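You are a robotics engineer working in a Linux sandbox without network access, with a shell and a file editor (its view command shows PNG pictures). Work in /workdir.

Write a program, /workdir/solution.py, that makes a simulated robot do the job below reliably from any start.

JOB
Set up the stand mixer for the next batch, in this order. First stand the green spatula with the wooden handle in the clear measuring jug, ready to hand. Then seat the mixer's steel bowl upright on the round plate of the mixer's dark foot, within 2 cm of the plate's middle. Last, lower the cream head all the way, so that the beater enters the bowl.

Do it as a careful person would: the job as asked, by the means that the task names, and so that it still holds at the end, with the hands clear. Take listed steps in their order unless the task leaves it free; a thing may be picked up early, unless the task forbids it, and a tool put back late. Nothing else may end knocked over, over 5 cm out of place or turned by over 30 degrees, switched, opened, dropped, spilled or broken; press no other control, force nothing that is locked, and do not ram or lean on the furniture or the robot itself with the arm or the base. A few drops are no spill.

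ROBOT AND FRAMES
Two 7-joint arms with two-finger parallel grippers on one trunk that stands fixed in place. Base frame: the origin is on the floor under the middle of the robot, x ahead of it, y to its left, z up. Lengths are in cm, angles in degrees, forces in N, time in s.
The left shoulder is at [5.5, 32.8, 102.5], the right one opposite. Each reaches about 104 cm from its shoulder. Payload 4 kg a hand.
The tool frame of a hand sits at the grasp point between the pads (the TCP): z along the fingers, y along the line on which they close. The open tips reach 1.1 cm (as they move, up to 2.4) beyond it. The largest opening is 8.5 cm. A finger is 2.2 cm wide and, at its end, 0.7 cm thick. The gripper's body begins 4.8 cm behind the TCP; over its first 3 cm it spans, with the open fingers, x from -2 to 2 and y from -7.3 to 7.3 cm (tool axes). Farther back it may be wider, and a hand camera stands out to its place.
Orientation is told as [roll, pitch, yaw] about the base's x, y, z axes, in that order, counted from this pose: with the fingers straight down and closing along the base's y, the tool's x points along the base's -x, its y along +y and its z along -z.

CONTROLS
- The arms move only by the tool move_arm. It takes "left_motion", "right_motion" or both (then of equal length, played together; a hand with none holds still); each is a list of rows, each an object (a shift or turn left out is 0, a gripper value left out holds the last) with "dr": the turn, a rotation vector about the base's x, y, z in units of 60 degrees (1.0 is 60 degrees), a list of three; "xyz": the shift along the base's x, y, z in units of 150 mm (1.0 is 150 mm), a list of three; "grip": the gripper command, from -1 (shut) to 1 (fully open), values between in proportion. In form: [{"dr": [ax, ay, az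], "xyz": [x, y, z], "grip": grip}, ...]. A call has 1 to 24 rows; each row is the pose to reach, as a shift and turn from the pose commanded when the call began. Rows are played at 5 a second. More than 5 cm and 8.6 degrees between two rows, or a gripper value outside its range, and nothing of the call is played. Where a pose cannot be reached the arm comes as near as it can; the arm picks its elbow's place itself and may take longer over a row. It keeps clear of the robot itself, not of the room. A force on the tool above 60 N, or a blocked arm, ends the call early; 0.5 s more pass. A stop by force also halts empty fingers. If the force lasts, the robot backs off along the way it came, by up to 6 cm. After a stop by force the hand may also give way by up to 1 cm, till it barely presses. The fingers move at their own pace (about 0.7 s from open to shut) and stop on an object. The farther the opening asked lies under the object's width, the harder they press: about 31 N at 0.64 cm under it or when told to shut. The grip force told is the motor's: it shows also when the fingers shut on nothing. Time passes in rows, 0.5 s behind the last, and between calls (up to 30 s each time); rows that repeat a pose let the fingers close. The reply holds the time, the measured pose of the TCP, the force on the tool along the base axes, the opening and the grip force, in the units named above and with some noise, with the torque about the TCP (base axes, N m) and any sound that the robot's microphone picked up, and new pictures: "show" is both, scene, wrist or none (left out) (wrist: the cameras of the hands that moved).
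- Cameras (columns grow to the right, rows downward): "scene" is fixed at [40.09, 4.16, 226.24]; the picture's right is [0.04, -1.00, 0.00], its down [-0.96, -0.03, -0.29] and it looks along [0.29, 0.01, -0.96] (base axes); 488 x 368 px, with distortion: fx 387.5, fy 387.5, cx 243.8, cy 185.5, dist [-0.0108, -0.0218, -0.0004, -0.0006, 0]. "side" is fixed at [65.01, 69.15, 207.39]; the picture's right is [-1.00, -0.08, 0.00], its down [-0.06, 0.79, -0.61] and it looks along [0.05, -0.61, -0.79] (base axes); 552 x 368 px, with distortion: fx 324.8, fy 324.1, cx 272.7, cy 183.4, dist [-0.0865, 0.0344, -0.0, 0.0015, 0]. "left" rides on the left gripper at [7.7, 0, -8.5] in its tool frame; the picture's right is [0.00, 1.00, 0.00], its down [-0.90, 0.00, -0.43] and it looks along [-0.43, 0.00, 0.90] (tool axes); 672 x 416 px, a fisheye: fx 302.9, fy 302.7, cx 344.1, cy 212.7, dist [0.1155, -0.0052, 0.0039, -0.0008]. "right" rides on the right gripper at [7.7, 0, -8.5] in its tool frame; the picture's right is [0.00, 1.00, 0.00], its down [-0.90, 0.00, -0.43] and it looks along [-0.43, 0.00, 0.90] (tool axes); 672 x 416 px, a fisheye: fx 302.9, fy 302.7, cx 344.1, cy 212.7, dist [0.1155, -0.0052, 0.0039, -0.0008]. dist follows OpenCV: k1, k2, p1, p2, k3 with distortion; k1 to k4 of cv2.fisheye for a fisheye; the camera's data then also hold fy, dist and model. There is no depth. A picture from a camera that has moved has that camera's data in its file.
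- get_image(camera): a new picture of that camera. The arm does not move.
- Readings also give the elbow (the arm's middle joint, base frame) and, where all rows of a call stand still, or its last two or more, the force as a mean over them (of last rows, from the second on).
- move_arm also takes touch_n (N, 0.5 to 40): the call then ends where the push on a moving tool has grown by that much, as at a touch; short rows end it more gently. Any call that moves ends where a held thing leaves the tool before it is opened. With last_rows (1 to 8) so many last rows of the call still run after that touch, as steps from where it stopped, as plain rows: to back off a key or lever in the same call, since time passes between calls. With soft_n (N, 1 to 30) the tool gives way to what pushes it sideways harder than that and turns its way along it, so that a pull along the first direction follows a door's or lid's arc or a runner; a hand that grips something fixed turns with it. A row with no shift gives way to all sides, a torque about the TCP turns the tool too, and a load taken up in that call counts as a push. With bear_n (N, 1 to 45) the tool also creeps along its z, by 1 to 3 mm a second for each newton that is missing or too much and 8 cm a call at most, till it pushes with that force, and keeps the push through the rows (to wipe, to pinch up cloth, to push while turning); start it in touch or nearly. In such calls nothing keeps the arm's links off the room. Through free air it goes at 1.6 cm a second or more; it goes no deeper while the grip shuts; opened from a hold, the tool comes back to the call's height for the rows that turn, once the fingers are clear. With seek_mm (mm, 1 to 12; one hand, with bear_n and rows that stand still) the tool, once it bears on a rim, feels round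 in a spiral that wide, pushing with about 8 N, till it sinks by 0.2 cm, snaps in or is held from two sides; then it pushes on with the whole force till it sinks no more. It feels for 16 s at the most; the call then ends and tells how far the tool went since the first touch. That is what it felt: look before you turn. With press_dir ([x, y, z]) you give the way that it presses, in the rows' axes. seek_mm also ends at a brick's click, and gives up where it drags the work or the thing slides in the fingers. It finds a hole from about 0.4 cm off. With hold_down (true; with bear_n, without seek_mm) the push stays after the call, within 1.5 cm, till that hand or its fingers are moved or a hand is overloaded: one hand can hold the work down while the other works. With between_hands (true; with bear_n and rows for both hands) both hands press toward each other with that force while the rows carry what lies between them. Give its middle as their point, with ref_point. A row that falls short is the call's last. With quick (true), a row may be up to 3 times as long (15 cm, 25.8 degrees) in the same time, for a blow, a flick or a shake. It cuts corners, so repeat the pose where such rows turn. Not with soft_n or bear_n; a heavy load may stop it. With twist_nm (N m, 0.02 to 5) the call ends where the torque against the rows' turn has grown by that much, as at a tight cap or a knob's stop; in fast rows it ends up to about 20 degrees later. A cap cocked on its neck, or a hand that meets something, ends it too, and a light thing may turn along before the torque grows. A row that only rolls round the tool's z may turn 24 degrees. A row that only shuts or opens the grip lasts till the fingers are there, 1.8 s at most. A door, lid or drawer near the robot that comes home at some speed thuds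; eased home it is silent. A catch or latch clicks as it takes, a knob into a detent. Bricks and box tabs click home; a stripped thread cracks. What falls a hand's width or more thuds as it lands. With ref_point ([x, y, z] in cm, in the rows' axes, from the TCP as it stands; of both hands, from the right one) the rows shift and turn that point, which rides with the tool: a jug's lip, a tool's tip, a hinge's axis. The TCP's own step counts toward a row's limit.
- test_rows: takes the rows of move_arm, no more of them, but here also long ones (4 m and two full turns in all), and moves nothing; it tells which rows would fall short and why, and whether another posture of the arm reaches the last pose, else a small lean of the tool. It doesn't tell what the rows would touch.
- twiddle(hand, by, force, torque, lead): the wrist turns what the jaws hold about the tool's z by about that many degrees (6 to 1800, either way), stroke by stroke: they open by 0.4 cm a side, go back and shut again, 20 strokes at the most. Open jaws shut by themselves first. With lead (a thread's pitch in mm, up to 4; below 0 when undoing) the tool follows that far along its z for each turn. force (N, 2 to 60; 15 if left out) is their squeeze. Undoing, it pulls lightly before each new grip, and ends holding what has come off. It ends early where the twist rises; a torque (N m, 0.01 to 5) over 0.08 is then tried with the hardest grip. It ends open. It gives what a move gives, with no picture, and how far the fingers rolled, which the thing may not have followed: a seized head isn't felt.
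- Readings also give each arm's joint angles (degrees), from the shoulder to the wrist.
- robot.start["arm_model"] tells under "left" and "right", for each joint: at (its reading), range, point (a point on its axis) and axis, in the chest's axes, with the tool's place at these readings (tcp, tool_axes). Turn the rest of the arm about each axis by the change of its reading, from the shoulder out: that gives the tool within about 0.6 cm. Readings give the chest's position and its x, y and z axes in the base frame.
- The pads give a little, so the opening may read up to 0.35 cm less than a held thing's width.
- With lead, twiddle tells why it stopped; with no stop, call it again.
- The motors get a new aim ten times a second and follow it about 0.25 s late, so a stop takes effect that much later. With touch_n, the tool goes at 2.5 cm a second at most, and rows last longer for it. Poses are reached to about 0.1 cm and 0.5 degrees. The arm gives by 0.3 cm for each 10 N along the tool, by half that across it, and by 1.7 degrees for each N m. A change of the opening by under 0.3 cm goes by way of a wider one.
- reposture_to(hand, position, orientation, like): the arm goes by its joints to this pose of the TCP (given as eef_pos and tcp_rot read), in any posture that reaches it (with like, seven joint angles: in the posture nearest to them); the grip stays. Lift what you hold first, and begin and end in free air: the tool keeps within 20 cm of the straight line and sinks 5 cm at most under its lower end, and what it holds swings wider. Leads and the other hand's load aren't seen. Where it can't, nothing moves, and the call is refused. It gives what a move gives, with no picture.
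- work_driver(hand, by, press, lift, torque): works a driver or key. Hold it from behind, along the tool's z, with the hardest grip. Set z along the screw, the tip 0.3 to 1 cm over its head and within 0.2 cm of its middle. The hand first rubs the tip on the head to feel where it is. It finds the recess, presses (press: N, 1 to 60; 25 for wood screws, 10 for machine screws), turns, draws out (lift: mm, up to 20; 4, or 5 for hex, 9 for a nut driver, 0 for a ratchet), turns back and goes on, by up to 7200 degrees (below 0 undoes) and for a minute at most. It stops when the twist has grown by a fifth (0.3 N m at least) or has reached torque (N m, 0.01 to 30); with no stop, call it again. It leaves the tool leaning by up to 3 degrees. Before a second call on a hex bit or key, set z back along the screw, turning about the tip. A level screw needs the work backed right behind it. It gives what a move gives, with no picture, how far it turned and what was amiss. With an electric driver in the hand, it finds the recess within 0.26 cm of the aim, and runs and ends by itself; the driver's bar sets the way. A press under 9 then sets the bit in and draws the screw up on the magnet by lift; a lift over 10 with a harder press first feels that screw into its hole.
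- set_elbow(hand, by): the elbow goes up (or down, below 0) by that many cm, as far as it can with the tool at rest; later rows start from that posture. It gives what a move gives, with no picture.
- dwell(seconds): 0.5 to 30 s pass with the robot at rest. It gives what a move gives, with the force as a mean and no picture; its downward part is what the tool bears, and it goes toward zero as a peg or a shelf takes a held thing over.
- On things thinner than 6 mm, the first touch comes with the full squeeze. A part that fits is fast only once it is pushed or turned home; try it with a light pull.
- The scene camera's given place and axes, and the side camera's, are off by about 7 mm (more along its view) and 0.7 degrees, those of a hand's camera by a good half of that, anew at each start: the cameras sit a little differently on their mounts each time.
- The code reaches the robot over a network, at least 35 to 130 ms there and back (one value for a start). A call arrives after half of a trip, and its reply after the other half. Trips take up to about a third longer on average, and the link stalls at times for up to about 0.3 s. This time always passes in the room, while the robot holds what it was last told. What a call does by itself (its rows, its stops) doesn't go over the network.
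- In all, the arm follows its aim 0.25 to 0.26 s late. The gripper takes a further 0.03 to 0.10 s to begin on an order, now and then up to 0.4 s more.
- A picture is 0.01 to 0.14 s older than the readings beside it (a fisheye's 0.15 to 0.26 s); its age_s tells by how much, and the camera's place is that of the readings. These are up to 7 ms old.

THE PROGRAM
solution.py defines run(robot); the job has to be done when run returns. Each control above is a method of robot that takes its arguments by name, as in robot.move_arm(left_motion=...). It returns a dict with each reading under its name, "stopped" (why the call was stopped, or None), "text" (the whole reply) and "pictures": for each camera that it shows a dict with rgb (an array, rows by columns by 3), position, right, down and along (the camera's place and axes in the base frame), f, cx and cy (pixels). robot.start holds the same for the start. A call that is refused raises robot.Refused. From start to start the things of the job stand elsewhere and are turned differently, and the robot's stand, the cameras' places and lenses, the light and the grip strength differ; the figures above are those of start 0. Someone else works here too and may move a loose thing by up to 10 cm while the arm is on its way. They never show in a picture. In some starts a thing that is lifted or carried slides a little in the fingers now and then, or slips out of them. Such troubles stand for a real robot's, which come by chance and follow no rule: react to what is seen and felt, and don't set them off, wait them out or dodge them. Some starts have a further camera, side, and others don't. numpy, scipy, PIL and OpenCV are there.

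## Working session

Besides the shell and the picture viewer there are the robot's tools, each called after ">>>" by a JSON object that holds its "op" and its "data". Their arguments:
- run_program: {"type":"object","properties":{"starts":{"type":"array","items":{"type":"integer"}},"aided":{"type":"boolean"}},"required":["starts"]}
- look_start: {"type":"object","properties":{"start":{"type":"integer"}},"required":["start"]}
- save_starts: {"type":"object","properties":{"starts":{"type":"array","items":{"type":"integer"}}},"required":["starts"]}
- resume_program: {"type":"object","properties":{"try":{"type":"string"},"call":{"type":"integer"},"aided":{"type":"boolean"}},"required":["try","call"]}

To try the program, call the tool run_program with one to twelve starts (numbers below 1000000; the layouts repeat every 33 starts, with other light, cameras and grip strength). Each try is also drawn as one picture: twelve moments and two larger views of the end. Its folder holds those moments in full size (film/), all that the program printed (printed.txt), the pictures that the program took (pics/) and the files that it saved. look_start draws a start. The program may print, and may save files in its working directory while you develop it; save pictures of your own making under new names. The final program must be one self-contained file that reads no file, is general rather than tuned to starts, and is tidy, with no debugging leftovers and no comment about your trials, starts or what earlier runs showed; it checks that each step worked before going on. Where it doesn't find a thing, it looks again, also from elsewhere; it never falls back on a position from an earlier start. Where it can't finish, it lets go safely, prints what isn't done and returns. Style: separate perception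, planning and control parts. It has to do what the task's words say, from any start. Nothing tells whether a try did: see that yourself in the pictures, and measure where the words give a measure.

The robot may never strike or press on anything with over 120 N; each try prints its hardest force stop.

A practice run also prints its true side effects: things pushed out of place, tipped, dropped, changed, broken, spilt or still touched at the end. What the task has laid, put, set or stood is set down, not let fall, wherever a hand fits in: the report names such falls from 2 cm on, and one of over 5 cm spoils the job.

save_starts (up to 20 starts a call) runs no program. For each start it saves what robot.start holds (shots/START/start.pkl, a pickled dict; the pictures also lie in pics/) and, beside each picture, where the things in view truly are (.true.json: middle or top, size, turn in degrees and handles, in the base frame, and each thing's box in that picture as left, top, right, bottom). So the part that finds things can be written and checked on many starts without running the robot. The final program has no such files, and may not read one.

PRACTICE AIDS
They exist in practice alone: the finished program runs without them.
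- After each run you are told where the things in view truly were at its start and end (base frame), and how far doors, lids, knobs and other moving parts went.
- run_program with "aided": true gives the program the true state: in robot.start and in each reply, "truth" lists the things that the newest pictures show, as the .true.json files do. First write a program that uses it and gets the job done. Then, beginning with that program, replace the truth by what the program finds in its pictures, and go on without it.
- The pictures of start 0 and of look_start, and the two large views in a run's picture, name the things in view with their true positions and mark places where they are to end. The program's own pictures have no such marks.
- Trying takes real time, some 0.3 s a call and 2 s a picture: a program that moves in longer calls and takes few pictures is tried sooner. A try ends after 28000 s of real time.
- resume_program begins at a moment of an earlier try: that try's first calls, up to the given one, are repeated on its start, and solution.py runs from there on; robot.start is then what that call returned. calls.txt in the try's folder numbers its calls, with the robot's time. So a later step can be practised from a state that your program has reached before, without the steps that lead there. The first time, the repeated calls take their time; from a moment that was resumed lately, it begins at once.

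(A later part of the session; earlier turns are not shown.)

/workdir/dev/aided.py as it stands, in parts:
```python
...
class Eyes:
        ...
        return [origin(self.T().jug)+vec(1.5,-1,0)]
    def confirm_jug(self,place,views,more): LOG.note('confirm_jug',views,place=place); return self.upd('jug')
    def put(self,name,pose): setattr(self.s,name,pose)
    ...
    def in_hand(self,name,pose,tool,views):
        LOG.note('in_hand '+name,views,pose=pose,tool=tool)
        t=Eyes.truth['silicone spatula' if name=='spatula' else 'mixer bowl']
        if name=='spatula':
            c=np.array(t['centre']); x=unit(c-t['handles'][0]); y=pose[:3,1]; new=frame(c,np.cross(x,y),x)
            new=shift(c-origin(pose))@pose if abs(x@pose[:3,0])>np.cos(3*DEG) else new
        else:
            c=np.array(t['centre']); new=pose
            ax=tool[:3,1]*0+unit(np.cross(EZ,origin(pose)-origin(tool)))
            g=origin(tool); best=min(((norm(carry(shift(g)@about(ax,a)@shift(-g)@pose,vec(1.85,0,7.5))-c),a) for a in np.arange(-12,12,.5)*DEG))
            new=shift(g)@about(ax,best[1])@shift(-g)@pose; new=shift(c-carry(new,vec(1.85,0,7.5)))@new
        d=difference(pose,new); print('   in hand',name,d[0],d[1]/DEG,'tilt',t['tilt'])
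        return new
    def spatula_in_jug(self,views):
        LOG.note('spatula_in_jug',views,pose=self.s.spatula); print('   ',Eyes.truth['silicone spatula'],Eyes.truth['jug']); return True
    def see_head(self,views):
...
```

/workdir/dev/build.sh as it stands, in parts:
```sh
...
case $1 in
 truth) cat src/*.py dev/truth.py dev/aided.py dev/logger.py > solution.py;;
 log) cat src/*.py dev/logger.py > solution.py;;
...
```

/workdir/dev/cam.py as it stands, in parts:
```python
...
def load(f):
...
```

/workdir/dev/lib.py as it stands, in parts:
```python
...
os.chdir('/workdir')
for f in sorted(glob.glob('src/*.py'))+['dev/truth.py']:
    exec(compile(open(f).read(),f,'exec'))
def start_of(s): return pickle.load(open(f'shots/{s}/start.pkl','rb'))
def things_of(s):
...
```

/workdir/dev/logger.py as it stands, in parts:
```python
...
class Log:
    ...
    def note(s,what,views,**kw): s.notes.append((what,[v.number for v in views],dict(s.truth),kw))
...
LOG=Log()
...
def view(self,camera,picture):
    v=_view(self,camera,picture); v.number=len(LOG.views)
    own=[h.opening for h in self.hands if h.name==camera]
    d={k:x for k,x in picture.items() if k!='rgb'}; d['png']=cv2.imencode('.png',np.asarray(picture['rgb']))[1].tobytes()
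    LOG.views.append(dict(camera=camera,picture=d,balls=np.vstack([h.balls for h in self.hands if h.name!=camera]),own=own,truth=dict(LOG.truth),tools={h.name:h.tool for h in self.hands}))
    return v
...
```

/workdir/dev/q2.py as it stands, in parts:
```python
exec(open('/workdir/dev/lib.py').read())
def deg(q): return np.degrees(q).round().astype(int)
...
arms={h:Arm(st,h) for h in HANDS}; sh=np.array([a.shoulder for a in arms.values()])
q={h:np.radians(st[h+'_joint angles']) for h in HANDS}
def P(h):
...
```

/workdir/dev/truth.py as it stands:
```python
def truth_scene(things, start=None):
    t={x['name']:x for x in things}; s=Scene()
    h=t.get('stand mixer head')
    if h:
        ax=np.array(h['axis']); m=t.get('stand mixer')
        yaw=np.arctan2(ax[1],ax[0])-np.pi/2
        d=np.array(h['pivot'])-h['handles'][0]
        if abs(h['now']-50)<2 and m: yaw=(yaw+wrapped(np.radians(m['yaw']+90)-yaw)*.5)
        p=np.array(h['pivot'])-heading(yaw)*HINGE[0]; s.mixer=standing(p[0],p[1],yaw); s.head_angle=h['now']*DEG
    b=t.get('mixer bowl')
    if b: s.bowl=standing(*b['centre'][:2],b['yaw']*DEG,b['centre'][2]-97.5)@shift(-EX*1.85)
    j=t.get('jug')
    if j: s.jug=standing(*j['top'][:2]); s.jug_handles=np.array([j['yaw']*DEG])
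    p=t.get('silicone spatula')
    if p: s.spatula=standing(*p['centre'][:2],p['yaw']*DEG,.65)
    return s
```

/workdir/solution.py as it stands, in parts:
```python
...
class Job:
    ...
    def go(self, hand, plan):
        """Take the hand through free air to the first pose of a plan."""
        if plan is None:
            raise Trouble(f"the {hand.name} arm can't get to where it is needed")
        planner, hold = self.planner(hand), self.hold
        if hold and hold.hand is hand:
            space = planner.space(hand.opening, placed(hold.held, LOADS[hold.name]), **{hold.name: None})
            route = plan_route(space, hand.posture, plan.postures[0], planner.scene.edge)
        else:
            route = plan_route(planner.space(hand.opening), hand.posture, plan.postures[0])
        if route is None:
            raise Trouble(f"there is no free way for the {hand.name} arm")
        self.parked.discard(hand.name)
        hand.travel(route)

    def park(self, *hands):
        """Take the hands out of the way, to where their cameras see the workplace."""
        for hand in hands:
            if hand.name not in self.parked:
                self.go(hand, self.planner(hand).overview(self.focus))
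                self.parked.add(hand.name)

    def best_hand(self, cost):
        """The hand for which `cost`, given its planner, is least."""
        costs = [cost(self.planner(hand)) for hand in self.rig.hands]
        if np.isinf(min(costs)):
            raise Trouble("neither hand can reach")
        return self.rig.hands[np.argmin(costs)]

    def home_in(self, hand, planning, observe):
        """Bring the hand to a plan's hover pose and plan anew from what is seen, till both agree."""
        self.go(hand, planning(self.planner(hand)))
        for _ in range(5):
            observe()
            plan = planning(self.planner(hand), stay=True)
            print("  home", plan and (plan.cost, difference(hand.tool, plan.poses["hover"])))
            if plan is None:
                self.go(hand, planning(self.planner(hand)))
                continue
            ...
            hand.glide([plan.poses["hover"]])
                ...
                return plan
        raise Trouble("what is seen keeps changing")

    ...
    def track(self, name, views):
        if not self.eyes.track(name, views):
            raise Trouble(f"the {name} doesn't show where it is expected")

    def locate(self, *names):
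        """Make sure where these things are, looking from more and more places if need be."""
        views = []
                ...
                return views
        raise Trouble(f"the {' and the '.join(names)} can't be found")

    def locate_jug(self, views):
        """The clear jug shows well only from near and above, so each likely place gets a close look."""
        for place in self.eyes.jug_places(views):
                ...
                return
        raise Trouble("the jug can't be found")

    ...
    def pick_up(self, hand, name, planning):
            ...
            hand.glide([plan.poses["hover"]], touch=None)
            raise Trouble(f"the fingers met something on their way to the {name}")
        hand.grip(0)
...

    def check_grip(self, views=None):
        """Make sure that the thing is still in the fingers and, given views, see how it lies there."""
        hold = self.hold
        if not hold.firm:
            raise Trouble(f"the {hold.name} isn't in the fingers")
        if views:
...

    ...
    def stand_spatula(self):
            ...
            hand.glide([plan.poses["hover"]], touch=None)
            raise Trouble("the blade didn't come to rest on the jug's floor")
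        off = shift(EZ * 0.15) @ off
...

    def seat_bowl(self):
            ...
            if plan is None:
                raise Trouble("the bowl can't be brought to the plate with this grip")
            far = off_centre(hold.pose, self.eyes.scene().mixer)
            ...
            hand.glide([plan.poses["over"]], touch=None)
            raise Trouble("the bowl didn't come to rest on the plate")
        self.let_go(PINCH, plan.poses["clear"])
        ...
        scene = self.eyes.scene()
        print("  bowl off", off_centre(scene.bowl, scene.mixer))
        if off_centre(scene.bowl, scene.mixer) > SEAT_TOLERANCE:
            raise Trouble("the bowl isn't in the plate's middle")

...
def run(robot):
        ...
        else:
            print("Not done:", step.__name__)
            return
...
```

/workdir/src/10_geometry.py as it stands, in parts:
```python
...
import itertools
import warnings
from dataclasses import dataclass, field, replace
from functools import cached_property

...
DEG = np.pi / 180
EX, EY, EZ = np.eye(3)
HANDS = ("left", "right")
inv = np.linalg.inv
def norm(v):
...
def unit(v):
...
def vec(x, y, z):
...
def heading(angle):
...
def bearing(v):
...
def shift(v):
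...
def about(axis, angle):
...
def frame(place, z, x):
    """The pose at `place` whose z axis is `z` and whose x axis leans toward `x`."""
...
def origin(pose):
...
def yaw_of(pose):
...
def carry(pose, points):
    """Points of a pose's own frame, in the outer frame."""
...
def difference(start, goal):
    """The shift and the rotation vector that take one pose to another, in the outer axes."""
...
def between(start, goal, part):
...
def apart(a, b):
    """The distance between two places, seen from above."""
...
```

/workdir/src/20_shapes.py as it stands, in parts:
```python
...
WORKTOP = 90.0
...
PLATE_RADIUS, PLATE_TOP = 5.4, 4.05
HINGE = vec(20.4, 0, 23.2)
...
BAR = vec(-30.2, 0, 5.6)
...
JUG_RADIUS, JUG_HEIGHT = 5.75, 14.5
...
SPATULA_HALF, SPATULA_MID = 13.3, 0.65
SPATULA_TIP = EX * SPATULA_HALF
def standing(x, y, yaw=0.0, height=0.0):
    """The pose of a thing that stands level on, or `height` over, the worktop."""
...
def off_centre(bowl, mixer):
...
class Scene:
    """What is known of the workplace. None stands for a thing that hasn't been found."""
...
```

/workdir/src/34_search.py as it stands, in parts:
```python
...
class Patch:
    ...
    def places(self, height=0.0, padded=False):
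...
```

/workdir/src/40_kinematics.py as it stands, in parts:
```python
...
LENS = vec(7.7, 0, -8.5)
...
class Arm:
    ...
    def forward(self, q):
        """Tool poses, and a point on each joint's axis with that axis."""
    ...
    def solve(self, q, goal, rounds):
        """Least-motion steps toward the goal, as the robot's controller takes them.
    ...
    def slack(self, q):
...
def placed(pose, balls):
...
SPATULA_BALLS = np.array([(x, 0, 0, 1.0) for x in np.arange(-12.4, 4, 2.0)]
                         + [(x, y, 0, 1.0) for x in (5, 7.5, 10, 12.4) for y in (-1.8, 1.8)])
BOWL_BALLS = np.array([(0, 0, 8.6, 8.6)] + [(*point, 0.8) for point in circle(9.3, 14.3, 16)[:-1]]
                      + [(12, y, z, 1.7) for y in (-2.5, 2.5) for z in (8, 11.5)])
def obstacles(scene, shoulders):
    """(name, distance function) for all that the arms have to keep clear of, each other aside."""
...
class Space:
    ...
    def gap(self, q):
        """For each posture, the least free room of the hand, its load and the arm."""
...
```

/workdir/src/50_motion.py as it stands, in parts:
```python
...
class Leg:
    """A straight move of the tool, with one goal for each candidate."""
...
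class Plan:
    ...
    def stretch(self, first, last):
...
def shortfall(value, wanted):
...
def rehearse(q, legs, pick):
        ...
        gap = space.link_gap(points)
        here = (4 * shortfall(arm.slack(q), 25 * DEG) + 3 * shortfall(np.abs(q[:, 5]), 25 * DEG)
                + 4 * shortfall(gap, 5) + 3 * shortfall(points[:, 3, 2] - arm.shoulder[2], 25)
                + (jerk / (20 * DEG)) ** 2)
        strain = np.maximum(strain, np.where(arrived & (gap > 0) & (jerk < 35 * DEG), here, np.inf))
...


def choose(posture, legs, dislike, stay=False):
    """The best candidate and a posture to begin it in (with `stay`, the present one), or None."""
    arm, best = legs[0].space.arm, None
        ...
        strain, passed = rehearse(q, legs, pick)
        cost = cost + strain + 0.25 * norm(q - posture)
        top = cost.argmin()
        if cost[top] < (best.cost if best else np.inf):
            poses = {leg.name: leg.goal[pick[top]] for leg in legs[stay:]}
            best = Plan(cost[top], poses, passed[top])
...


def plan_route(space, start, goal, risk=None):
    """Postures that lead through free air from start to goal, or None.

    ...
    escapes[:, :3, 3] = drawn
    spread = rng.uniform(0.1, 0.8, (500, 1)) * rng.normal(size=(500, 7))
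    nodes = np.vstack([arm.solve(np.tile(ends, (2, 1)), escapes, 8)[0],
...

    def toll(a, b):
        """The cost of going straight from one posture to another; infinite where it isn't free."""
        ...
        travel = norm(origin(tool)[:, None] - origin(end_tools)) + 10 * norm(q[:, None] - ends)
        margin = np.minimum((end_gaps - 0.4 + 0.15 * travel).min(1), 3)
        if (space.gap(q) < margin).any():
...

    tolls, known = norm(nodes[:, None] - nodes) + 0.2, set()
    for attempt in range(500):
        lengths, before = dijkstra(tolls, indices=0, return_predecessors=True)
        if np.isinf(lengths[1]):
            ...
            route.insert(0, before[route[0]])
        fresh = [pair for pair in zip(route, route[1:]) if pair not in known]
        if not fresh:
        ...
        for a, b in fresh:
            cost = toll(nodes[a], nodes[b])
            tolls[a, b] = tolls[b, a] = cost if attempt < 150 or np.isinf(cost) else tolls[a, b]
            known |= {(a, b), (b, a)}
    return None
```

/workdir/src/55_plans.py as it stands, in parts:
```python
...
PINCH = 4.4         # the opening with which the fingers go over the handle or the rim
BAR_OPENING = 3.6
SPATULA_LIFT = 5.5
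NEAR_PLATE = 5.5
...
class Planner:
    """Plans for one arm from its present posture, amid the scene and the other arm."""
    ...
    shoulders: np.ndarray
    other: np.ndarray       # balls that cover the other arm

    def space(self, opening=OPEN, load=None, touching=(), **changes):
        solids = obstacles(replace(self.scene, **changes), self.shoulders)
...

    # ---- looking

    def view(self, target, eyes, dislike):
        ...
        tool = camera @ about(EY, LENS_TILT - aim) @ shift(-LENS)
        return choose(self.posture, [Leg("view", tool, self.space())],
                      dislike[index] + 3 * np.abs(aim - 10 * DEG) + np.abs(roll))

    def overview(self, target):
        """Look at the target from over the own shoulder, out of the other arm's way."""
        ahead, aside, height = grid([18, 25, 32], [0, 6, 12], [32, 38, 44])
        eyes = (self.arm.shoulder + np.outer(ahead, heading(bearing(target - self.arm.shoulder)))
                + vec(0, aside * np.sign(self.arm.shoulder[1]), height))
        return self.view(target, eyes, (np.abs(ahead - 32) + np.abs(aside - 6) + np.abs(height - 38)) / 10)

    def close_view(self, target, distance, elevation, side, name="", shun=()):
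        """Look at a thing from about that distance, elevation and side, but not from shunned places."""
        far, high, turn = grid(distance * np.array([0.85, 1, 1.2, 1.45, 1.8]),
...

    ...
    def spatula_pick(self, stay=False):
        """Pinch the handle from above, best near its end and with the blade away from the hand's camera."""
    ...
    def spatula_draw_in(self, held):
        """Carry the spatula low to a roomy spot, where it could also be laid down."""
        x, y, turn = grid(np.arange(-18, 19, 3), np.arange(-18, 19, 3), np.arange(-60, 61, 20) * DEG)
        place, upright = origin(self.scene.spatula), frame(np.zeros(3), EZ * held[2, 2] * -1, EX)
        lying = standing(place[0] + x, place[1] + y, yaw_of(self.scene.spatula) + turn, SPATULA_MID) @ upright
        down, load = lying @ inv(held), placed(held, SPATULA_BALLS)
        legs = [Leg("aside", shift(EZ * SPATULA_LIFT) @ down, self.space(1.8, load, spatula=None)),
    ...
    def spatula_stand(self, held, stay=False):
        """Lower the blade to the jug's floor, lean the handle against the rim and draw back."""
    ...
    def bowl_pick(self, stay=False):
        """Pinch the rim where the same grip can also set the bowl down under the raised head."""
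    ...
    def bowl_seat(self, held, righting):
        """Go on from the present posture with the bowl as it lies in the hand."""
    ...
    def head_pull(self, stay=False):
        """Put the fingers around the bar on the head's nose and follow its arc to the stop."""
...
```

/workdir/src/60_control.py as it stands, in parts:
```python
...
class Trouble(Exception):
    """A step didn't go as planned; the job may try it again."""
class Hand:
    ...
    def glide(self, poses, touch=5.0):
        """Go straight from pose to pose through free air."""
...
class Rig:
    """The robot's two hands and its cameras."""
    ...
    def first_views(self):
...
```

```bash
cd /workdir
python3 - <<'EOF'
p='src/50_motion.py'; s=open(p).read()
s=s.replace('''        here = (4 * shortfall(arm.slack(q), 25 * DEG) + 3 * shortfall(np.abs(q[:, 5]), 25 * DEG)
                + 4 * shortfall(gap, 5) + 3 * shortfall(points[:, 3, 2] - arm.shoulder[2], 25)
                + (jerk / (20 * DEG)) ** 2)''','''        here = (4 * shortfall(arm.slack(q), 25 * DEG) + 3 * shortfall(np.abs(q[:, 5]), 25 * DEG)
                + 4 * shortfall(gap, 5) + 3 * shortfall(points[:, 3, 2] - arm.shoulder[2], 25)
                + 2 * shortfall(norm(points[:, 3, :2]), 24) + (jerk / (20 * DEG)) ** 2)''')
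s=s.replace('''def choose(posture, legs, dislike, stay=False):
    """The best candidate and a posture to begin it in (with `stay`, the present one), or None."""''','''def best_plan(posture, legs, dislike, stay, dead_ends):
    """The best candidate and a posture to begin it in (with `stay`, the present one), or None."""''')
s=s.replace('''        cost = cost + strain + 0.25 * norm(q - posture)
''','''        cost = cost + strain + 0.25 * norm(q - posture)
        for dead_end in () if stay else dead_ends:
            cost += 8 * shortfall(norm(q - dead_end), 1.5)
''')
a=s.index("    spread = rng.uniform"); b=s.index("    def toll")
s=s[:a]+'''    spread = rng.uniform(0.1, 0.9, (700, 1)) * rng.normal(size=(700, 7))
    nodes = np.vstack([arm.solve(np.tile(ends, (2, 1)), escapes, 8)[0],
                       start + (goal - start) * rng.uniform(-0.3, 1.3, (700, 1)).clip(0, 1) + spread])
    nodes = nodes[arm.slack(nodes) > 3 * DEG]
    nodes = np.vstack([ends, nodes[space.gap(nodes) > 3][:260]])

'''+s[b:]
a=s.index("        margin = np.minimum((end_gaps"); b=s.index("    tolls, known")
s=s[:a]+'''        wanted, gap = (end_gaps - 0.4 + 0.15 * travel).min(1), space.gap(q)
        if (gap < np.minimum(wanted, 1.5)).any():
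            return np.inf
        danger = risk(carry(tool, space.load[:, :3].mean(0))).mean() if risk else 0
        return norm(b - a) * (1 + danger) + np.maximum(np.minimum(wanted, 4) - gap, 0).max() + 0.2

'''+s[b:]
s=s.replace("for attempt in range(500):","for attempt in range(1200):")
s=s.replace('''            cost = toll(nodes[a], nodes[b])
            tolls[a, b] = tolls[b, a] = cost if attempt < 150 or np.isinf(cost) else tolls[a, b]
            known |= {(a, b), (b, a)}
''','''            tolls[a, b] = tolls[b, a] = toll(nodes[a], nodes[b])
            known |= {(a, b), (b, a)}
''')
s=s.replace('''    tolls, known = norm(nodes[:, None] - nodes) + 0.2, set()
    for attempt in range(1200):
        lengths, before = dijkstra(tolls, indices=0, return_predecessors=True)''','''    # Stretches are checked only when the cheapest route takes them; unchecked ones grow dearer with time.
    tolls, known = norm(nodes[:, None] - nodes) + 0.2, np.zeros((len(nodes), len(nodes)), bool)
    for attempt in range(800):
        lengths, before = dijkstra(np.where(known, tolls, tolls * (1 + attempt / 80)), indices=0,
                                   return_predecessors=True)''')
s=s.replace("if pair not in known]","if not known[pair]]").replace("            known |= {(a, b), (b, a)}\n","            known[a, b] = known[b, a] = True\n")
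open(p,'w').write(s)
p='src/55_plans.py'; s=open(p).read()
s=s.replace("choose(self.posture, ","self.choose(")
s=s.replace('''    other: np.ndarray       # balls that cover the other arm
''','''    other: np.ndarray       # balls that cover the other arm
    dead_ends: list         # postures that have led nowhere
''')
s=s.replace('''    # ---- looking
''','''    def choose(self, legs, dislike, stay=False):
        return best_plan(self.posture, legs, dislike, stay, self.dead_ends)

    # ---- looking
''')
s=s.replace('''        return self.choose([Leg("view", tool, self.space())],
                      dislike[index]''','''        return self.choose([Leg("view", tool, self.space())],
                           dislike[index]''')
s=s.replace('''def close_view(self, target, distance, elevation, side, name="", shun=()):
        """Look at a thing from about that distance, elevation and side, but not from shunned places."""''','''def close_view(self, name, target, distance, elevation, shun=()):
        """Look at a thing from about that distance and elevation, but not from shunned places."""
        side = bearing(self.arm.shoulder - target)''')
s=s.replace('''        place, upright = origin(self.scene.spatula), frame(np.zeros(3), EZ * held[2, 2] * -1, EX)
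        lying = standing(place[0] + x, place[1] + y, yaw_of(self.scene.spatula) + turn, SPATULA_MID) @ upright
''','''        spatula = self.scene.spatula
        lying = frame(vec(spatula[0, 3] + x, spatula[1, 3] + y, WORKTOP + SPATULA_MID), EZ * spatula[2, 2],
                      heading(yaw_of(spatula) + turn))
''')
open(p,'w').write(s)
EOF
cat > src/70_job.py <<'EOF'


# ======================================================================================
# The job
# ======================================================================================

LOADS = {"spatula": SPATULA_BALLS, "bowl": BOWL_BALLS}
WIDTHS = {"spatula": (0.9, 3.0), "bowl": (0.15, 2.4)}       # openings at which a hand holds the thing
SEAT_TOLERANCE = 0.8
HEAD_TOLERANCE = 1.5 * DEG
ATTEMPTS = 14


@dataclass
class Hold:
    """A thing in a hand."""
    hand: Hand
    name: str
    held: np.ndarray        # its pose in the tool frame
    rest: np.ndarray        # a posture from which it can be lowered and let go

    @property
    def pose(self):
        return self.hand.tool @ self.held

    @property
    def firm(self):
        least, most = WIDTHS[self.name]
        return least < self.hand.opening < most


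class Worker:
    """Moving, looking and holding: what the steps of the job are made of."""

    def __init__(self, robot):
        self.rig, self.eyes = Rig(robot), Eyes()
        self.hold = None
        self.focus = self.eyes.focus(self.rig.first_views())
        self.parked = set()
        self.dead_ends = {name: [] for name in HANDS}
        self.poor_views = []

    @property
    def scene(self):
        scene = self.eyes.scene()
        return replace(scene, **{self.hold.name: self.hold.pose}) if self.hold else scene

    # ---- getting about

    def planner(self, hand, reserved=None):
        """A planner for this hand; it keeps clear of what the other is to do by the `reserved` plan."""
        other = self.rig.other(hand)
        coming = [other.arm.balls(q, PINCH) + [0, 0, 0, 3] for q in reserved.postures[::4]] if reserved else []
        return Planner(hand.arm, hand.posture, self.scene, self.rig.shoulders, np.vstack([other.balls] + coming),
                       self.dead_ends[hand.name])

    def travel(self, hand, posture):
        """Take the arm through free air to a posture; returns whether there was a way."""
        planner, hold = self.planner(hand), self.hold
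        if hold and hold.hand is hand:
            space = planner.space(hand.opening, placed(hold.held, LOADS[hold.name]), **{hold.name: None})
            route = plan_route(space, hand.posture, posture, planner.landing_risk)
        else:
            route = plan_route(planner.space(hand.opening), hand.posture, posture)
        if route is None:
            self.dead_ends[hand.name].append(posture)
            return False
        self.parked.discard(hand.name)
        hand.travel(route)
        return True

    def go(self, hand, planning, reserved=None):
        """Take the hand to the first pose of the plan that `planning` makes with its planner."""
        for _ in range(3):
            plan = planning(self.planner(hand, reserved))
            if plan and self.travel(hand, plan.postures[0]):
                return
        raise Trouble(f"the {hand.name} arm can't get to where it is needed")

    def park(self, *hands):
        """Take the hands out of the way, to where their cameras see the workplace."""
        for hand in hands:
            if hand.name not in self.parked:
                self.go(hand, lambda planner: planner.overview(self.focus))
                self.parked.add(hand.name)

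    def best_hand(self, name, cost):
        """The hand for which `cost`, given its planner, is least."""
        costs = [cost(self.planner(hand)) for hand in self.rig.hands]
        if np.isinf(min(costs)):
            raise Trouble(f"neither hand can get at the {name}")
        return self.rig.hands[np.argmin(costs)]

    def home_in(self, hand, planning, observe):
        """Bring the hand to a plan's hover pose, then look and correct till nothing changes any more."""
        self.go(hand, planning)
        corrected = False
        for _ in range(8):
            observe()
            plan = planning(self.planner(hand), stay=True)
            if plan is None:
                self.go(hand, planning)
                corrected = False
                continue
            move, rotvec = difference(hand.tool, plan.poses["hover"])
            print("  home %.2f" % plan.cost, move, rotvec / DEG)
            hand.glide([plan.poses["hover"]])
            if corrected and norm(move) < 0.6 and norm(rotvec) < 4 * DEG:
                return plan
            corrected = True
        raise Trouble("what is seen keeps changing")

    # ---- looking

    def look(self, *hands, fixed=False):
        if self.hold:
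            self.eyes.put(self.hold.name, self.hold.pose)
        return self.rig.look(*hands, fixed=fixed)

    def track(self, name, views):
        if not self.eyes.track(name, views):
            raise Trouble(f"the {name} doesn't show where it is expected")

    def locate(self, *names):
        """Make sure where these things are, looking from more and more places if need be."""
        free = [hand for hand in self.rig.hands if not (self.hold and self.hold.hand is hand)]
        views = []
        for aside in (0, -35, 35):
            target = self.focus + heading(bearing(self.focus) + np.pi / 2) * aside
            for hand in free:
                if aside:
                    self.go(hand, lambda planner: planner.overview(target, -aside / 4))
                else:
                    self.park(hand)
            views += self.look(*free, fixed=not aside)
            names = [name for name in names if not self.eyes.find(name, views)]
            if not names:
                return views
        raise Trouble(f"the {' and the '.join(names)} can't be found")

    def inspect(self, hand, name, target, distance, check, reserved=None, tries=3):
        """Look at a thing from near and above, from one place after another, till the views pass the check."""
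        for _ in range(tries):
            self.go(hand, lambda planner: planner.close_view(name, target, distance, 65 * DEG, self.poor_views),
                    reserved)
            if check(self.look(hand, fixed=True)):
                return True
            self.poor_views.append(carry(hand.tool, LENS))
        return False

    def nearer_hand(self, place):
        return min(self.rig.hands, key=lambda hand: apart(hand.arm.shoulder, place))

    # ---- holding

    def pick_up(self, hand, name, planning):
        self.park(self.rig.other(hand))
        hand.grip(PINCH)
        plan = self.home_in(hand, planning, lambda: self.track(name, self.look(hand)))
        touched = hand.feel([plan.poses["grasp"]], touch=4)
        if touched and norm(origin(hand.tool) - origin(plan.poses["grasp"])) > 0.6:
            hand.glide([plan.poses["hover"]], touch=None)
            raise Trouble(f"the fingers met something on their way to the {name}")
        hand.grip(0)
        self.hold = Hold(hand, name, inv(hand.tool) @ getattr(self.scene, name), hand.posture)
        self.check_grip()
        hand.glide([shift(EZ * (2.5 if name == "bowl" else SPATULA_LIFT)) @ hand.tool], touch=20)
        self.hold.rest = hand.posture

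    def check_grip(self, views=None):
        """Make sure that the thing is still in the fingers and, given views, see how it lies there."""
        hold = self.hold
        if not hold.firm:
            raise Trouble(f"the {hold.name} isn't in the fingers")
        if views:
            pose = self.eyes.in_hand(hold.name, hold.pose, hold.hand.tool, views)
            if pose is None:
                self.put_down(f"it doesn't show how the {hold.name} lies in the fingers")
            hold.held = inv(hold.hand.tool) @ pose

    def let_go(self, opening=PINCH, clear=None):
        hold, self.hold = self.hold, None
        self.eyes.put(hold.name, hold.pose)
        hold.hand.grip(opening)
        hold.hand.glide([shift(EZ * 2.5) @ hold.hand.tool @ shift(-EZ * 5) if clear is None else clear])

    def put_down(self, why):
        """Set the held thing down where it is safe, to be picked up anew."""
        hold = self.hold
        if hold.name != "bowl" or off_centre(hold.pose, self.scene.mixer) > NEAR_PLATE:
            self.travel(hold.hand, hold.rest)
        lowest = placed(hold.pose, LOADS[hold.name]) @ [0, 0, 1, -1]
        hold.hand.feel([shift(EZ * (WORKTOP - 3 - lowest.min())) @ hold.hand.tool], touch=4)
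        self.let_go()
        raise Trouble(why)

    def recover(self):
        """A hand that has lost its load, or missed it, opens and draws back."""
        if self.hold and not self.hold.firm:
            hand = self.hold.hand
            self.eyes.forget(self.hold.name)
            self.hold = None
            hand.grip(PINCH)
            hand.feel([shift(EZ * 2.5) @ hand.tool @ shift(-EZ * 5)], touch=5)


class Job(Worker):
    """The steps of the job. Each begins by looking, so it can be taken up again after any trouble."""

    def __init__(self, robot):
        super().__init__(robot)
        self.steps = {"find the things": self.survey,
                      "stand the spatula in the jug": self.stand_spatula,
                      "seat the bowl on the plate": self.seat_bowl,
                      "lower the head": self.lower_head}
        self.done = set()

    def carry_on(self):
        self.recover()
        for step in self.steps.values():
            if step not in self.done:
                step()
                self.done.add(step)

    def give_up(self):
        with suppress(Trouble):
            self.recover()
            if self.hold:
                self.put_down("")
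        for hand in self.rig.hands:
            with suppress(Trouble):
                self.park(hand)
        print("Not done:", "; ".join(task for task, step in self.steps.items() if step not in self.done))

    def survey(self):
        views = self.locate("mixer", "bowl", "spatula")
        self.focus = origin(self.scene.mixer) + EZ * 10
        self.eyes.map_room(views)
        self.find_jug(views)

    def find_jug(self, far_views):
        """The clear jug shows well only from near and above, so each likely place gets a close look."""
        for place in self.eyes.jug_places(far_views):
            hand = self.rig.other(self.hold.hand) if self.hold else self.nearer_hand(place)
            if not self.hold:
                self.park(self.rig.other(hand))
            if self.inspect(hand, "jug", place + EZ * 4, 34, lambda views: self.eyes.jug_near(place, views), tries=1):
                return
        raise Trouble("the jug can't be found")

    # ---- spatula

    def stand_spatula(self):
        if not self.hold:
            if self.handled_spatula:
                self.eyes.track("jug", self.locate("spatula"))
                if self.spatula_stands(self.nearer_hand(origin(self.scene.jug))):
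                    return
            self.take_spatula()
        watcher = self.rig.other(self.hold.hand)
        self.lower_spatula(self.hold.hand, watcher)
        self.park(self.rig.other(watcher))
        if not self.eyes.spatula_in_jug(self.look(*self.rig.hands, fixed=True)):
            raise Trouble("the spatula isn't seen to stand in the jug")

    handled_spatula = False

    def spatula_stands(self, hand):
        jug = origin(self.scene.jug)
        return (apart(carry(self.scene.spatula, SPATULA_TIP), jug) < JUG_RADIUS + 2
                and self.inspect(hand, "jug", jug + EZ * 8, 40, self.eyes.spatula_in_jug, tries=2))

    def take_spatula(self):
        def cost(planner):
            pick = planner.spatula_pick()
            stand = pick and planner.spatula_stand(inv(pick.poses["grasp"]) @ planner.scene.spatula)
            return pick.cost + (stand.cost if stand else 20) if pick else np.inf
        hand = self.best_hand("spatula", cost)
        self.handled_spatula = True
        self.pick_up(hand, "spatula", Planner.spatula_pick)
        self.check_grip(self.look(hand))
        plan = self.planner(hand).spatula_draw_in(self.hold.held)
        if plan:
            hand.glide([plan.poses["aside"]])
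            self.hold.rest = hand.posture

    def lower_spatula(self, hand, watcher):
        """The holding hand can't see the jug under it, so the other one watches."""
        def planning(planner, stay=False):
            return planner.spatula_stand(self.hold.held, stay)

        def observe():
            views = self.look(watcher, hand, fixed=True)
            self.check_grip(views)
            if not self.eyes.track("jug", views):
                self.poor_views.append(carry(watcher.tool, LENS))
                raise Trouble("the jug doesn't show under the spatula")
        plan = planning(self.planner(hand))
        if plan is None:
            self.put_down("the spatula can't be stood in the jug with this grip")
        if not self.inspect(watcher, "jug", origin(self.scene.jug) + EZ * 7, 42,
                            lambda views: self.eyes.track("jug", views), plan):
            self.find_jug(self.locate())
            raise Trouble("the jug had to be found anew")
        plan = self.home_in(hand, planning, observe)
        touched = hand.feel([shift(-EZ * 1.5) @ plan.poses["down"]], touch=3)
        short = origin(hand.tool) - origin(plan.poses["down"])
        print("  tip", touched, short)
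        if not touched or short[2] > 1.2:
            hand.glide([plan.poses["hover"]], touch=None)
            raise Trouble("the blade didn't come to rest on the jug's floor")
        offset = shift(short + EZ * 0.15)
        hand.feel([offset @ plan.poses["leant"]], touch=3)
        self.let_go(PINCH + 1.5, offset @ plan.poses["clear"])

    # ---- bowl

    def bowl_is_seated(self):
        scene = self.scene
        print("  bowl off", off_centre(scene.bowl, scene.mixer), scene.bowl[2, 3])
        return off_centre(scene.bowl, scene.mixer) < SEAT_TOLERANCE

    def seat_bowl(self):
        if not self.hold:
            self.locate("mixer", "bowl")
            if self.bowl_is_seated():
                return
            hand = self.best_hand("bowl", lambda planner: getattr(planner.bowl_pick(), "cost", np.inf))
            self.pick_up(hand, "bowl", Planner.bowl_pick)
        hand = self.hold.hand
        plan = self.bring_bowl(hand)
        touched = hand.feel([shift(-EZ * 1.5) @ plan.poses["seated"]], touch=4)
        short = origin(hand.tool) - origin(plan.poses["seated"])
        print("  seat", touched, short)
        if not touched or short[2] > 1.2:
            hand.glide([plan.poses["over"]], touch=None)
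            raise Trouble("the bowl didn't come to rest on the plate")
        self.let_go()
        self.track("bowl", self.look(*self.rig.hands, fixed=True))
        if not self.bowl_is_seated():
            raise Trouble("the bowl isn't in the plate's middle")

    def bring_bowl(self, hand):
        """Carry the bowl to just over the plate's middle; returns the plan for setting it down."""
        righted = False
        for _ in range(7):
            far = off_centre(self.hold.pose, self.scene.mixer) > NEAR_PLATE
            views = self.look(hand) if far else self.look(*self.rig.hands, fixed=True)
            self.check_grip(views)
            if not far:
                self.track("mixer", views)
            plan = self.planner(hand).bowl_seat(self.hold.held, righting=0 if righted else 1)
            if plan is None:
                self.put_down("the bowl can't be brought to the plate with this grip")
            if "entry" in plan.poses:
                hand.glide(plan.stretch("way 0", "entry"))
                continue
            correction = norm(origin(plan.poses["over"]) - origin(hand.tool))
            hand.glide([plan.poses["over"]])
            if righted and correction < 0.5:
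                return plan
            righted = True
        raise Trouble("the bowl keeps sliding in the fingers")

    # ---- head

    def lower_head(self):
        self.eyes.see_head(self.locate("mixer"))
        if self.scene.head_angle > HEAD_TOLERANCE:
            self.pull_head(self.best_hand("head", lambda planner: getattr(planner.head_pull(), "cost", np.inf)))
        self.park(*self.rig.hands)
        self.eyes.see_head(self.look(*self.rig.hands, fixed=True))
        if self.scene.head_angle > HEAD_TOLERANCE:
            raise Trouble("the head isn't all the way down")

    def pull_head(self, hand):
        def observe():
            views = self.look(*self.rig.hands, fixed=True)
            self.track("mixer", views)
            if self.eyes.track("bowl", views) and off_centre(self.scene.bowl, self.scene.mixer) > 1.5:
                self.done.discard(self.seat_bowl)
                raise Trouble("the bowl has left the plate's middle")
        self.park(self.rig.other(hand))
        hand.grip(BAR_OPENING)
        plan = self.home_in(hand, Planner.head_pull, observe)
        try:
            hand.glide([plan.poses["grasp"]])
            hand.grip(1.7)
            stopped = hand.feel(plan.stretch("arc 0", "beyond"), touch=15)
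            print("  head", stopped, origin(hand.tool) - origin(plan.poses["arc 9"]))
        finally:
            hand.grip(2.8)
            hand.feel([hand.tool @ shift(-EZ * 8)], touch=10)
            self.eyes.see_head(self.look(*self.rig.hands, fixed=True))


def run(robot):
    job = Job(robot)
    for _ in range(ATTEMPTS):
        try:
            job.carry_on()
        except Trouble as trouble:
            print(f"Trouble: {trouble}.")
        else:
            print("Done: the spatula stands in the jug, the bowl is on the plate and the head is down.")
            return
    job.give_up()
EOF
python3 - <<'EOF'
p='src/10_geometry.py'; s=open(p).read()
s=s.replace("import warnings\n","import warnings\nfrom contextlib import suppress\n")
open(p,'w').write(s)
p='src/55_plans.py'; s=open(p).read()
s=s.replace('''    def overview(self, target):
        """Look at the target from over the own shoulder, out of the other arm's way."""''','''    def overview(self, target, leftward=0):
        """Look at the target from over the own shoulder, out of the other arm's way."""''')
s=s.replace("+ vec(0, aside * np.sign(self.arm.shoulder[1]), height))","+ vec(0, aside * np.sign(self.arm.shoulder[1]) + leftward, height))")
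open(p,'w').write(s)
p='dev/aided.py'; s=open(p).read()
s=s.replace("def confirm_jug(self,place,views,more): LOG.note('confirm_jug',views,place=place)","def jug_near(self,place,views): LOG.note('jug_near',views,place=place)")
s=s.replace("LOG.note('spatula_in_jug',views,pose=self.s.spatula); print('   ',Eyes.truth['silicone spatula'],Eyes.truth['jug']); return True","LOG.note('spatula_in_jug',views,pose=self.s.spatula); t=Eyes.truth['silicone spatula']; print('   ',t); return t['centre'][2]>99")
s=s.replace("print('   in hand',name,d[0],d[1]/DEG,'tilt',t['tilt'])","print('   in hand',name,d[0],d[1]/DEG,'tilt',t['tilt'],'open',[LOG.views[v.number]['own'] for v in views])")
open(p,'w').write(s)
p='dev/truth.py'; s=open(p).read()
s=s.replace("    if p: s.spatula=standing(*p['centre'][:2],p['yaw']*DEG,.65)","""    if p:
        s.spatula=standing(*p['centre'][:2],p['yaw']*DEG,.65)
        if p['centre'][2]>90.9:
            x=unit(np.array(p['centre'])-p['handles'][0]); y=unit(np.cross(EZ,x)); s.spatula=frame(np.array(p['centre']),np.cross(x,y),x)""")
open(p,'w').write(s)
p='dev/logger.py'; s=open(p).read()
s=s.replace("tools={h.name:h.tool for h in self.hands})","tools={h.name:h.tool for h in self.hands},q={h.name:h.posture for h in self.hands},clock=self.robot.clock)")
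open(p,'w').write(s)
EOF
cat > dev/sim.py <<'EOF'
"""Kinematic stand-in: planning only. usage: sim.py mode first last [variants]"""
exec(open('/workdir/dev/lib.py').read())
import copy, builtins
VERB=int(os.environ.get('V',0))
def print(*a,**k):
    if VERB or str(a[0]).startswith(('Trouble','Not','#')): builtins.print(*a,**k,flush=True)
class W: pass
def clear_of(sc,name,pose):
    sh=np.array([[5.5,32.8,102],[5.5,-32.8,102]])
    s2=replace(sc,**{name:None},edge=None)
    balls=placed(pose,{'spatula':SPATULA_BALLS,'bowl':BOWL_BALLS,'jug':np.array([(0,0,z,5.8) for z in (5,10)]+[(*(heading(sc.jug_handles[0])*9+EZ*8),1.5)])}[name])
    g=min((d(balls[:,:3])-balls[:,3]).min() for n,d in obstacles(s2,sh) if n not in('worktop','unseen'))
    x=carry(inv(sc.edge),origin(pose))[0]
    return g>0 and {'spatula':1,'bowl':6,'jug':6}[name]<x<52
class SimHand(Hand):
    def __init__(s,robot,name,readings): Hand0.__init__(s,robot,name,readings); s.q=np.radians(robot.start[name+'_joint angles']); s.op=8.5
    tool=property(lambda s:s.arm.forward(s.q[None])[0][0]); posture=property(lambda s:s.q); opening=property(lambda s:s.op)
    def grip(s,o):
        s.op=o
        if o==0:
            for n,w in(('spatula',1.8),('bowl',.7)):
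                l=carry(inv(getattr(W.sc,n)),origin(s.tool))
                if (n=='spatula' and abs(l[1])<2 and abs(l[2])<4 and abs(l[0])<13) or (n=='bowl' and abs(norm(l[:2])-9.8)<1.5 and l[2]<15):
                    W.hold=(s,n,inv(s.tool)@getattr(W.sc,n)); s.op=w
                    if n=='bowl':
                        ax=unit(np.cross(EZ,origin(W.sc.bowl)-origin(s.tool))); g=origin(s.tool); W.sag=inv(s.tool)@shift(g)@about(ax,W.rng.uniform(2,12)*DEG)@shift(-g)@s.tool
        elif W.hold and W.hold[0] is s:
            n=W.hold[1]; W.hold=None; p=getattr(W.sc,n)
            if n=='bowl': W.sc.bowl=standing(*origin(p)[:2],yaw_of(p),PLATE_TOP if off_centre(p,W.sc.mixer)<6 else 0)
            elif abs(p[2,0])<.5: W.sc.spatula=standing(*origin(p)[:2],yaw_of(p),.65)
    def moved(s):
        W.steps+=1
        if W.hold and W.hold[0] is s:
            _,n,h=W.hold
            if n=='bowl' and W.sag is not None: W.hold=(s,n,W.sag@h); W.sag=None; h=W.hold[2]
            setattr(W.sc,n,s.tool@h)
            if n==W.slip and W.rng.random()<(.06 if n=='spatula' else .03):
                p=s.tool@h
                for k in range(200):
                    new=standing(*(origin(p)[:2]+W.rng.normal(size=2)*(3+k/10)),yaw_of(p)+W.rng.normal()*.5,.65 if n=='spatula' else 0)
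                    if clear_of(W.sc,n,new): break
                print('  SLIP',n,origin(p),origin(new),yaw_of(new)/DEG); setattr(W.sc,n,new); W.hold=None; s.op=0; W.slip=None; raise Trouble('slipped')
        n=W.mover
        if n and norm(origin(s.tool)-origin(getattr(W.sc,n))-EZ*(0 if n=='spatula' else 15))<(25 if n=='jug' else 17):
            for k in range(50):
                new=shift(heading(W.rng.uniform(0,7))*W.rng.uniform(6,10))@getattr(W.sc,n)@about(EZ,W.rng.normal()*.2)
                if clear_of(W.sc,n,new): print('  MOVE',n,origin(new)); setattr(W.sc,n,new); break
            W.mover=None
    def feel(s,poses,touch):
        for a,b in zip([s.tool]+poses,poses):
            m,r=difference(a,b); n=int(max(norm(m)/(.5 if m[2]<-.9*norm(m) else 2),norm(r)/.1))+1
            for k in range(1,n+1):
                s.q,ok=s.arm.solve(s.q[None],between(a,b,k/n)[None],4); s.q=s.q[0]; s.moved()
                if W.hold and W.hold[0] is s and m[2]<-.9*norm(m):
                    p=getattr(W.sc,W.hold[1])
                    low=min(carry(p,SPATULA_TIP)[2]-.4,origin(p)[2]-.6) if W.hold[1]=='spatula' else origin(p)[2]-(PLATE_TOP if off_centre(p,W.sc.mixer)<6 else 0)
                    if low<WORKTOP: return True
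                if s.op==1.7:
                    l=carry(inv(W.sc.mixer),carry(s.tool,EZ*.9))-HINGE; W.sc.head_angle=max(0,np.arctan2(l[2],-l[0])-np.arctan2(BAR[2],-BAR[0]))
                    if W.sc.head_angle==0: return True
        return False
    def hop(s,q,splits=2):
        q0=s.q; W.hops+=1
        for t in (.33,.66,1): s.q=q0+(q-q0)*t; s.moved()
Hand0=Hand; Hand=SimHand
Rig.look=lambda s,*a,**k:[1]; Rig.first_views=lambda s:[1]
class Eyes:
    def __init__(s): s.s=Scene()
    def scene(s): return s.s
    def focus(s,v): return origin(W.sc.mixer)+EZ*10
    def track(s,n,v):
        setattr(s.s,n,shift(W.rng.normal(size=3)*[.05,.05,0])@getattr(W.sc,n))
        if n=='jug': s.s.jug_handles=W.sc.jug_handles+np.array([-.2,0,.2])
        return True
    find=track
    def map_room(s,v): s.s.edge=W.sc.edge; s.s.bag=W.sc.bag
    def jug_places(s,v): return [origin(W.sc.jug)]
    def jug_near(s,p,v): return s.track('jug',v)
    def put(s,n,p): setattr(s.s,n,p)
    def forget(s,n): setattr(s.s,n,None)
    def in_hand(s,n,p,t,v): return getattr(W.sc,n)
    def spatula_in_jug(s,v): return W.sc.spatula[2,0]<-.7
    def see_head(s,v): s.s.head_angle=W.sc.head_angle
class R: pass
def room(s):
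    import re
    f=glob.glob(f'runs/*_start{s}/detail.txt')+glob.glob(f'runs/*_start{s}/printed.txt')
    for g in f:
        m=re.search(r'edge \[([^\]]*)\] (\S+) bag \(array\(\[([^\]]*)\]',open(g).read())
        if m: e=[float(x) for x in m[1].split()]; b=[float(x) for x in m[3].split(',')]; y=float(m[2])*DEG; return standing(*e[:2],y),standing(*b[:2],y)
    return standing(50,0),standing(92,-56)
if __name__=='__main__':
  mode=sys.argv[1]
  for seed in map(int,sys.argv[2:]):
    s=seed%100; robot=R(); robot.start=start_of(s); W.sc=truth_scene(things_of(s)); W.sc.edge,W.sc.bag=room(s)
    W.rng=np.random.default_rng(seed); W.hold=None; W.steps=W.hops=0; W.sag=None
    W.slip=W.rng.choice(['spatula','spatula','bowl']) if 's' in mode else None; W.mover=W.rng.choice(['spatula','jug','bowl']) if 'm' in mode else None
    t=time.time(); print('# seed',seed,W.slip,W.mover,end=' '); run(robot); print('#  hops',W.hops,'%.0fs'%(time.time()-t))
EOF
export OMP_NUM_THREADS=1; V=1 python3 dev/sim.py x 9
```

```text
# seed 9 None None   home 0.24 [-0.02  0.11  0.  ] [-0.  0.  0.]
  home 0.18 [ 0.02 -0.16  0.  ] [-0.  0. -0.]
  home 1.30 [ 0.03 -0.15  0.  ] [-0.  0. -0.]
  home 1.30 [-0.01  0.06  0.  ] [-0.  0.  0.]
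  tip True [-0.    0.   -0.04]
  bowl off 34.48263976260089 90.0
  home 3.48 [-0.06 -0.02 -0.  ] [ 0. -0.  0.]
  home 3.48 [ 0.03  0.1  -0.  ] [ 0. -0. -0.]
  seat True [ 0.    0.   -0.21]
  bowl off 0.10122853809560353 94.05
  home 5.59 [ 0.04 -0.03 -0.  ] [ 0.  0. -0.]
  home 5.59 [0.01 0.02 0.  ] [0. 0. 0.]
  head True [-0.  0. -0.]
Done: the spatula stands in the jug, the bowl is on the plate and the head is down.
#  hops 47 6s
```

```bash
cd /workdir; export OMP_NUM_THREADS=1
(python3 dev/sim.py x $(seq 0 22) > /tmp/a.txt 2>&1; python3 dev/sim.py sm $(seq 100 122) >> /tmp/a.txt 2>&1) & python3 dev/sim.py sm $(seq 200 222) $(seq 300 312) > /tmp/b.txt 2>&1; wait; grep -v "^Trouble: slipped" /tmp/a.txt /tmp/b.txt -h | sed 's/Trouble: slipped./SL/' | tr '\n' ' ' | sed 's/# seed/\n/g' | cut -c1-250
```

```text
 0 None None #  hops 53 6s 
 1 None None #  hops 51 6s 
 2 None None #  hops 53 6s 
 3 None None #  hops 49 7s 
 4 None None #  hops 45 7s 
 5 None None Trouble: the bowl can't be brought to the plate with this grip. #  hops 56 8s 
 6 None None Trouble: the spatula can't be stood in the jug with this grip. Trouble: the spatula can't be stood in the jug with this grip. Trouble: the spatula can't be stood in the jug with this grip. Trouble: the spatula can't be stood in the jug w
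 7 None None Trouble: the bowl can't be brought to the plate with this grip. Trouble: the bowl can't be brought to the plate with this grip. Trouble: the bowl can't be brought to the plate with this grip. Trouble: the bowl can't be brought to the pla
 8 None None #  hops 54 8s 
 9 None None #  hops 47 6s 
 10 None None #  hops 42 8s 
 11 None None #  hops 52 6s 
 12 None None #  hops 51 6s 
 13 None None #  hops 55 6s 
 14 None None #  hops 52 6s 
 15 None None #  hops 50 7s 
 16 None None #  hops 52 10s 
 17 None None #  hops 60 6s 
 18 None None #  hops 59 6s 
 19 None None #  hops 68 10s 
 20 None None #  hops 45 6s 
 21 None None #  hops 51 6s 
 22 None None #  hops 52 8s 
 100 bowl bowl #  hops 55 6s 
 101 spatula bowl SL #  hops 56 7s 
 102 spatula spatula SL #  hops 72 9s 
 103 spatula spatula SL #  hops 56 7s 
 104 bowl bowl #  hops 45 7s 
 105 spatula jug SL Trouble: the spatula can't be stood in the jug with this grip. Trouble: the spatula can't be stood in the jug with this grip. Trouble: the spatula can't be stood in the jug with this grip. Trouble: the spatula can't be stood in th
 106 spatula bowl SL Trouble: the spatula can't be stood in the jug with this grip. Trouble: the spatula can't be stood in the jug with this grip. Trouble: the spatula can't be stood in the jug with this grip. Trouble: the spatula can't be stood in t
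 107 spatula jug SL Trouble: the bowl can't be brought to the plate with this grip. Trouble: the bowl can't be brought to the plate with this grip. Trouble: the bowl can't be brought to the plate with this grip. Trouble: the left arm can't get to whe
 108 spatula bowl SL Trouble: the spatula can't be stood in the jug with this grip. Trouble: the spatula can't be stood in the jug with this grip. Trouble: the spatula can't be stood in the jug with this grip. Trouble: the spatula can't be stood in t
 109 spatula jug SL Trouble: neither hand can get at the spatula. Trouble: neither hand can get at the spatula. Trouble: neither hand can get at the spatula. Trouble: neither hand can get at the spatula. Trouble: neither hand can get at the spatula. 
 110 spatula bowl SL #  hops 56 10s 
 111 spatula spatula SL Trouble: neither hand can get at the spatula. Trouble: neither hand can get at the spatula. Trouble: neither hand can get at the spatula. Trouble: neither hand can get at the spatula. Trouble: neither hand can get at the spatu
 112 spatula spatula SL Trouble: neither hand can get at the head. Trouble: neither hand can get at the head. Trouble: the right arm can't get to where it is needed. Trouble: neither hand can get at the head. Trouble: the right arm can't get to where
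 113 spatula spatula Trouble: the spatula can't be stood in the jug with this grip. Trouble: the spatula can't be stood in the jug with this grip. Trouble: the spatula can't be stood in the jug with this grip. Trouble: the spatula can't be stood in t
 114 spatula bowl SL Trouble: the spatula can't be stood in the jug with this grip. Trouble: the spatula can't be stood in the jug with this grip. Trouble: the spatula can't be stood in the jug with this grip. Trouble: the spatula can't be stood in t
 115 spatula bowl SL #  hops 58 8s 
 116 spatula spatula SL #  hops 63 8s 
 117 spatula bowl SL Trouble: the spatula can't be stood in the jug with this grip. Trouble: the spatula can't be stood in the jug with this grip. Trouble: the spatula can't be stood in the jug with this grip. Trouble: the spatula can't be stood in t
 118 spatula bowl SL Trouble: neither hand can get at the spatula. Trouble: neither hand can get at the spatula. Trouble: neither hand can get at the spatula. Trouble: neither hand can get at the spatula. Trouble: neither hand can get at the spatula.
 119 spatula bowl SL Trouble: neither hand can get at the spatula. Trouble: neither hand can get at the spatula. Trouble: neither hand can get at the spatula. Trouble: neither hand can get at the spatula. Trouble: neither hand can get at the spatula.
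 120 spatula bowl SL Trouble: the spatula can't be stood in the jug with this grip. #  hops 74 9s 
 121 spatula jug SL Trouble: the spatula can't be stood in the jug with this grip. Trouble: the spatula can't be stood in the jug with this grip. Trouble: the spatula can't be stood in the jug with this grip. Trouble: the spatula can't be stood in th
 122 bowl bowl SL #  hops 59 11s 
 200 spatula jug SL Trouble: neither hand can get at the spatula. Trouble: neither hand can get at the spatula. Trouble: neither hand can get at the spatula. Trouble: neither hand can get at the spatula. Trouble: neither hand can get at the spatula. 
 201 spatula bowl SL #  hops 61 8s 
 202 spatula jug SL #  hops 73 8s 
 203 spatula bowl SL #  hops 53 8s 
 204 bowl jug SL #  hops 51 10s 
 205 spatula bowl SL Trouble: the bowl can't be brought to the plate with this grip. #  hops 66 9s 
 206 spatula bowl Trouble: the spatula can't be stood in the jug with this grip. Trouble: the spatula can't be stood in the jug with this grip. Trouble: the spatula can't be stood in the jug with this grip. Trouble: the spatula can't be stood in the 
 207 spatula spatula SL Trouble: the bowl can't be brought to the plate with this grip. Trouble: the bowl can't be brought to the plate with this grip. Trouble: the bowl can't be brought to the plate with this grip. Trouble: neither hand can get at t
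 208 bowl bowl SL #  hops 62 11s 
 209 bowl spatula SL #  hops 54 9s 
 210 spatula bowl SL #  hops 68 9s 
 211 spatula jug SL Trouble: neither hand can get at the spatula. Trouble: neither hand can get at the spatula. Trouble: neither hand can get at the spatula. Trouble: neither hand can get at the spatula. Trouble: neither hand can get at the spatula. 
 212 spatula jug SL #  hops 71 9s 
 213 spatula jug SL #  hops 81 8s 
 214 spatula spatula SL #  hops 62 7s 
 215 bowl bowl #  hops 50 7s 
 216 bowl bowl #  hops 52 10s 
 217 bowl bowl SL #  hops 67 8s 
 218 spatula bowl SL Trouble: neither hand can get at the spatula. Trouble: neither hand can get at the spatula. Trouble: neither hand can get at the spatula. Trouble: neither hand can get at the spatula. Trouble: neither hand can get at the spatula.
 219 spatula bowl SL Trouble: neither hand can get at the spatula. Trouble: neither hand can get at the spatula. Trouble: neither hand can get at the spatula. Trouble: neither hand can get at the spatula. Trouble: neither hand can get at the spatula.
 220 bowl bowl SL #  hops 49 8s 
 221 spatula jug SL #  hops 55 7s 
 222 spatula jug SL #  hops 60 10s 
 300 spatula bowl SL #  hops 77 7s 
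 301 spatula jug SL #  hops 55 8s 
 302 bowl bowl SL #  hops 62 8s 
 303 spatula spatula SL #  hops 55 8s 
 304 bowl jug SL #  hops 50 10s 
 305 spatula bowl SL Trouble: the spatula can't be stood in the jug with this grip. Trouble: the spatula can't be stood in the jug with this grip. Trouble: the spatula can't be stood in the jug with this grip. Trouble: the spatula can't be stood in t
 306 bowl spatula Trouble: the spatula can't be stood in the jug with this grip. Trouble: the spatula can't be stood in the jug with this grip. Trouble: the spatula can't be stood in the jug with this grip. Trouble: the spatula can't be stood in the 
 307 bowl jug Trouble: the bowl can't be brought to the plate with this grip. Trouble: the bowl can't be brought to the plate with this grip. Trouble: the bowl can't be brought to the plate with this grip. Trouble: neither hand can get at the bowl. T
 308 spatula bowl SL #  hops 70 10s 
 309 spatula spatula SL Trouble: neither hand can get at the spatula. Trouble: neither hand can get at the spatula. Trouble: neither hand can get at the spatula. Trouble: neither hand can get at the spatula. Trouble: neither hand can get at the spatu
 310 spatula jug SL #  hops 62 10s 
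 311 spatula spatula #  hops 52 7s 
 312 spatula jug SL #  hops 73 9s 
```

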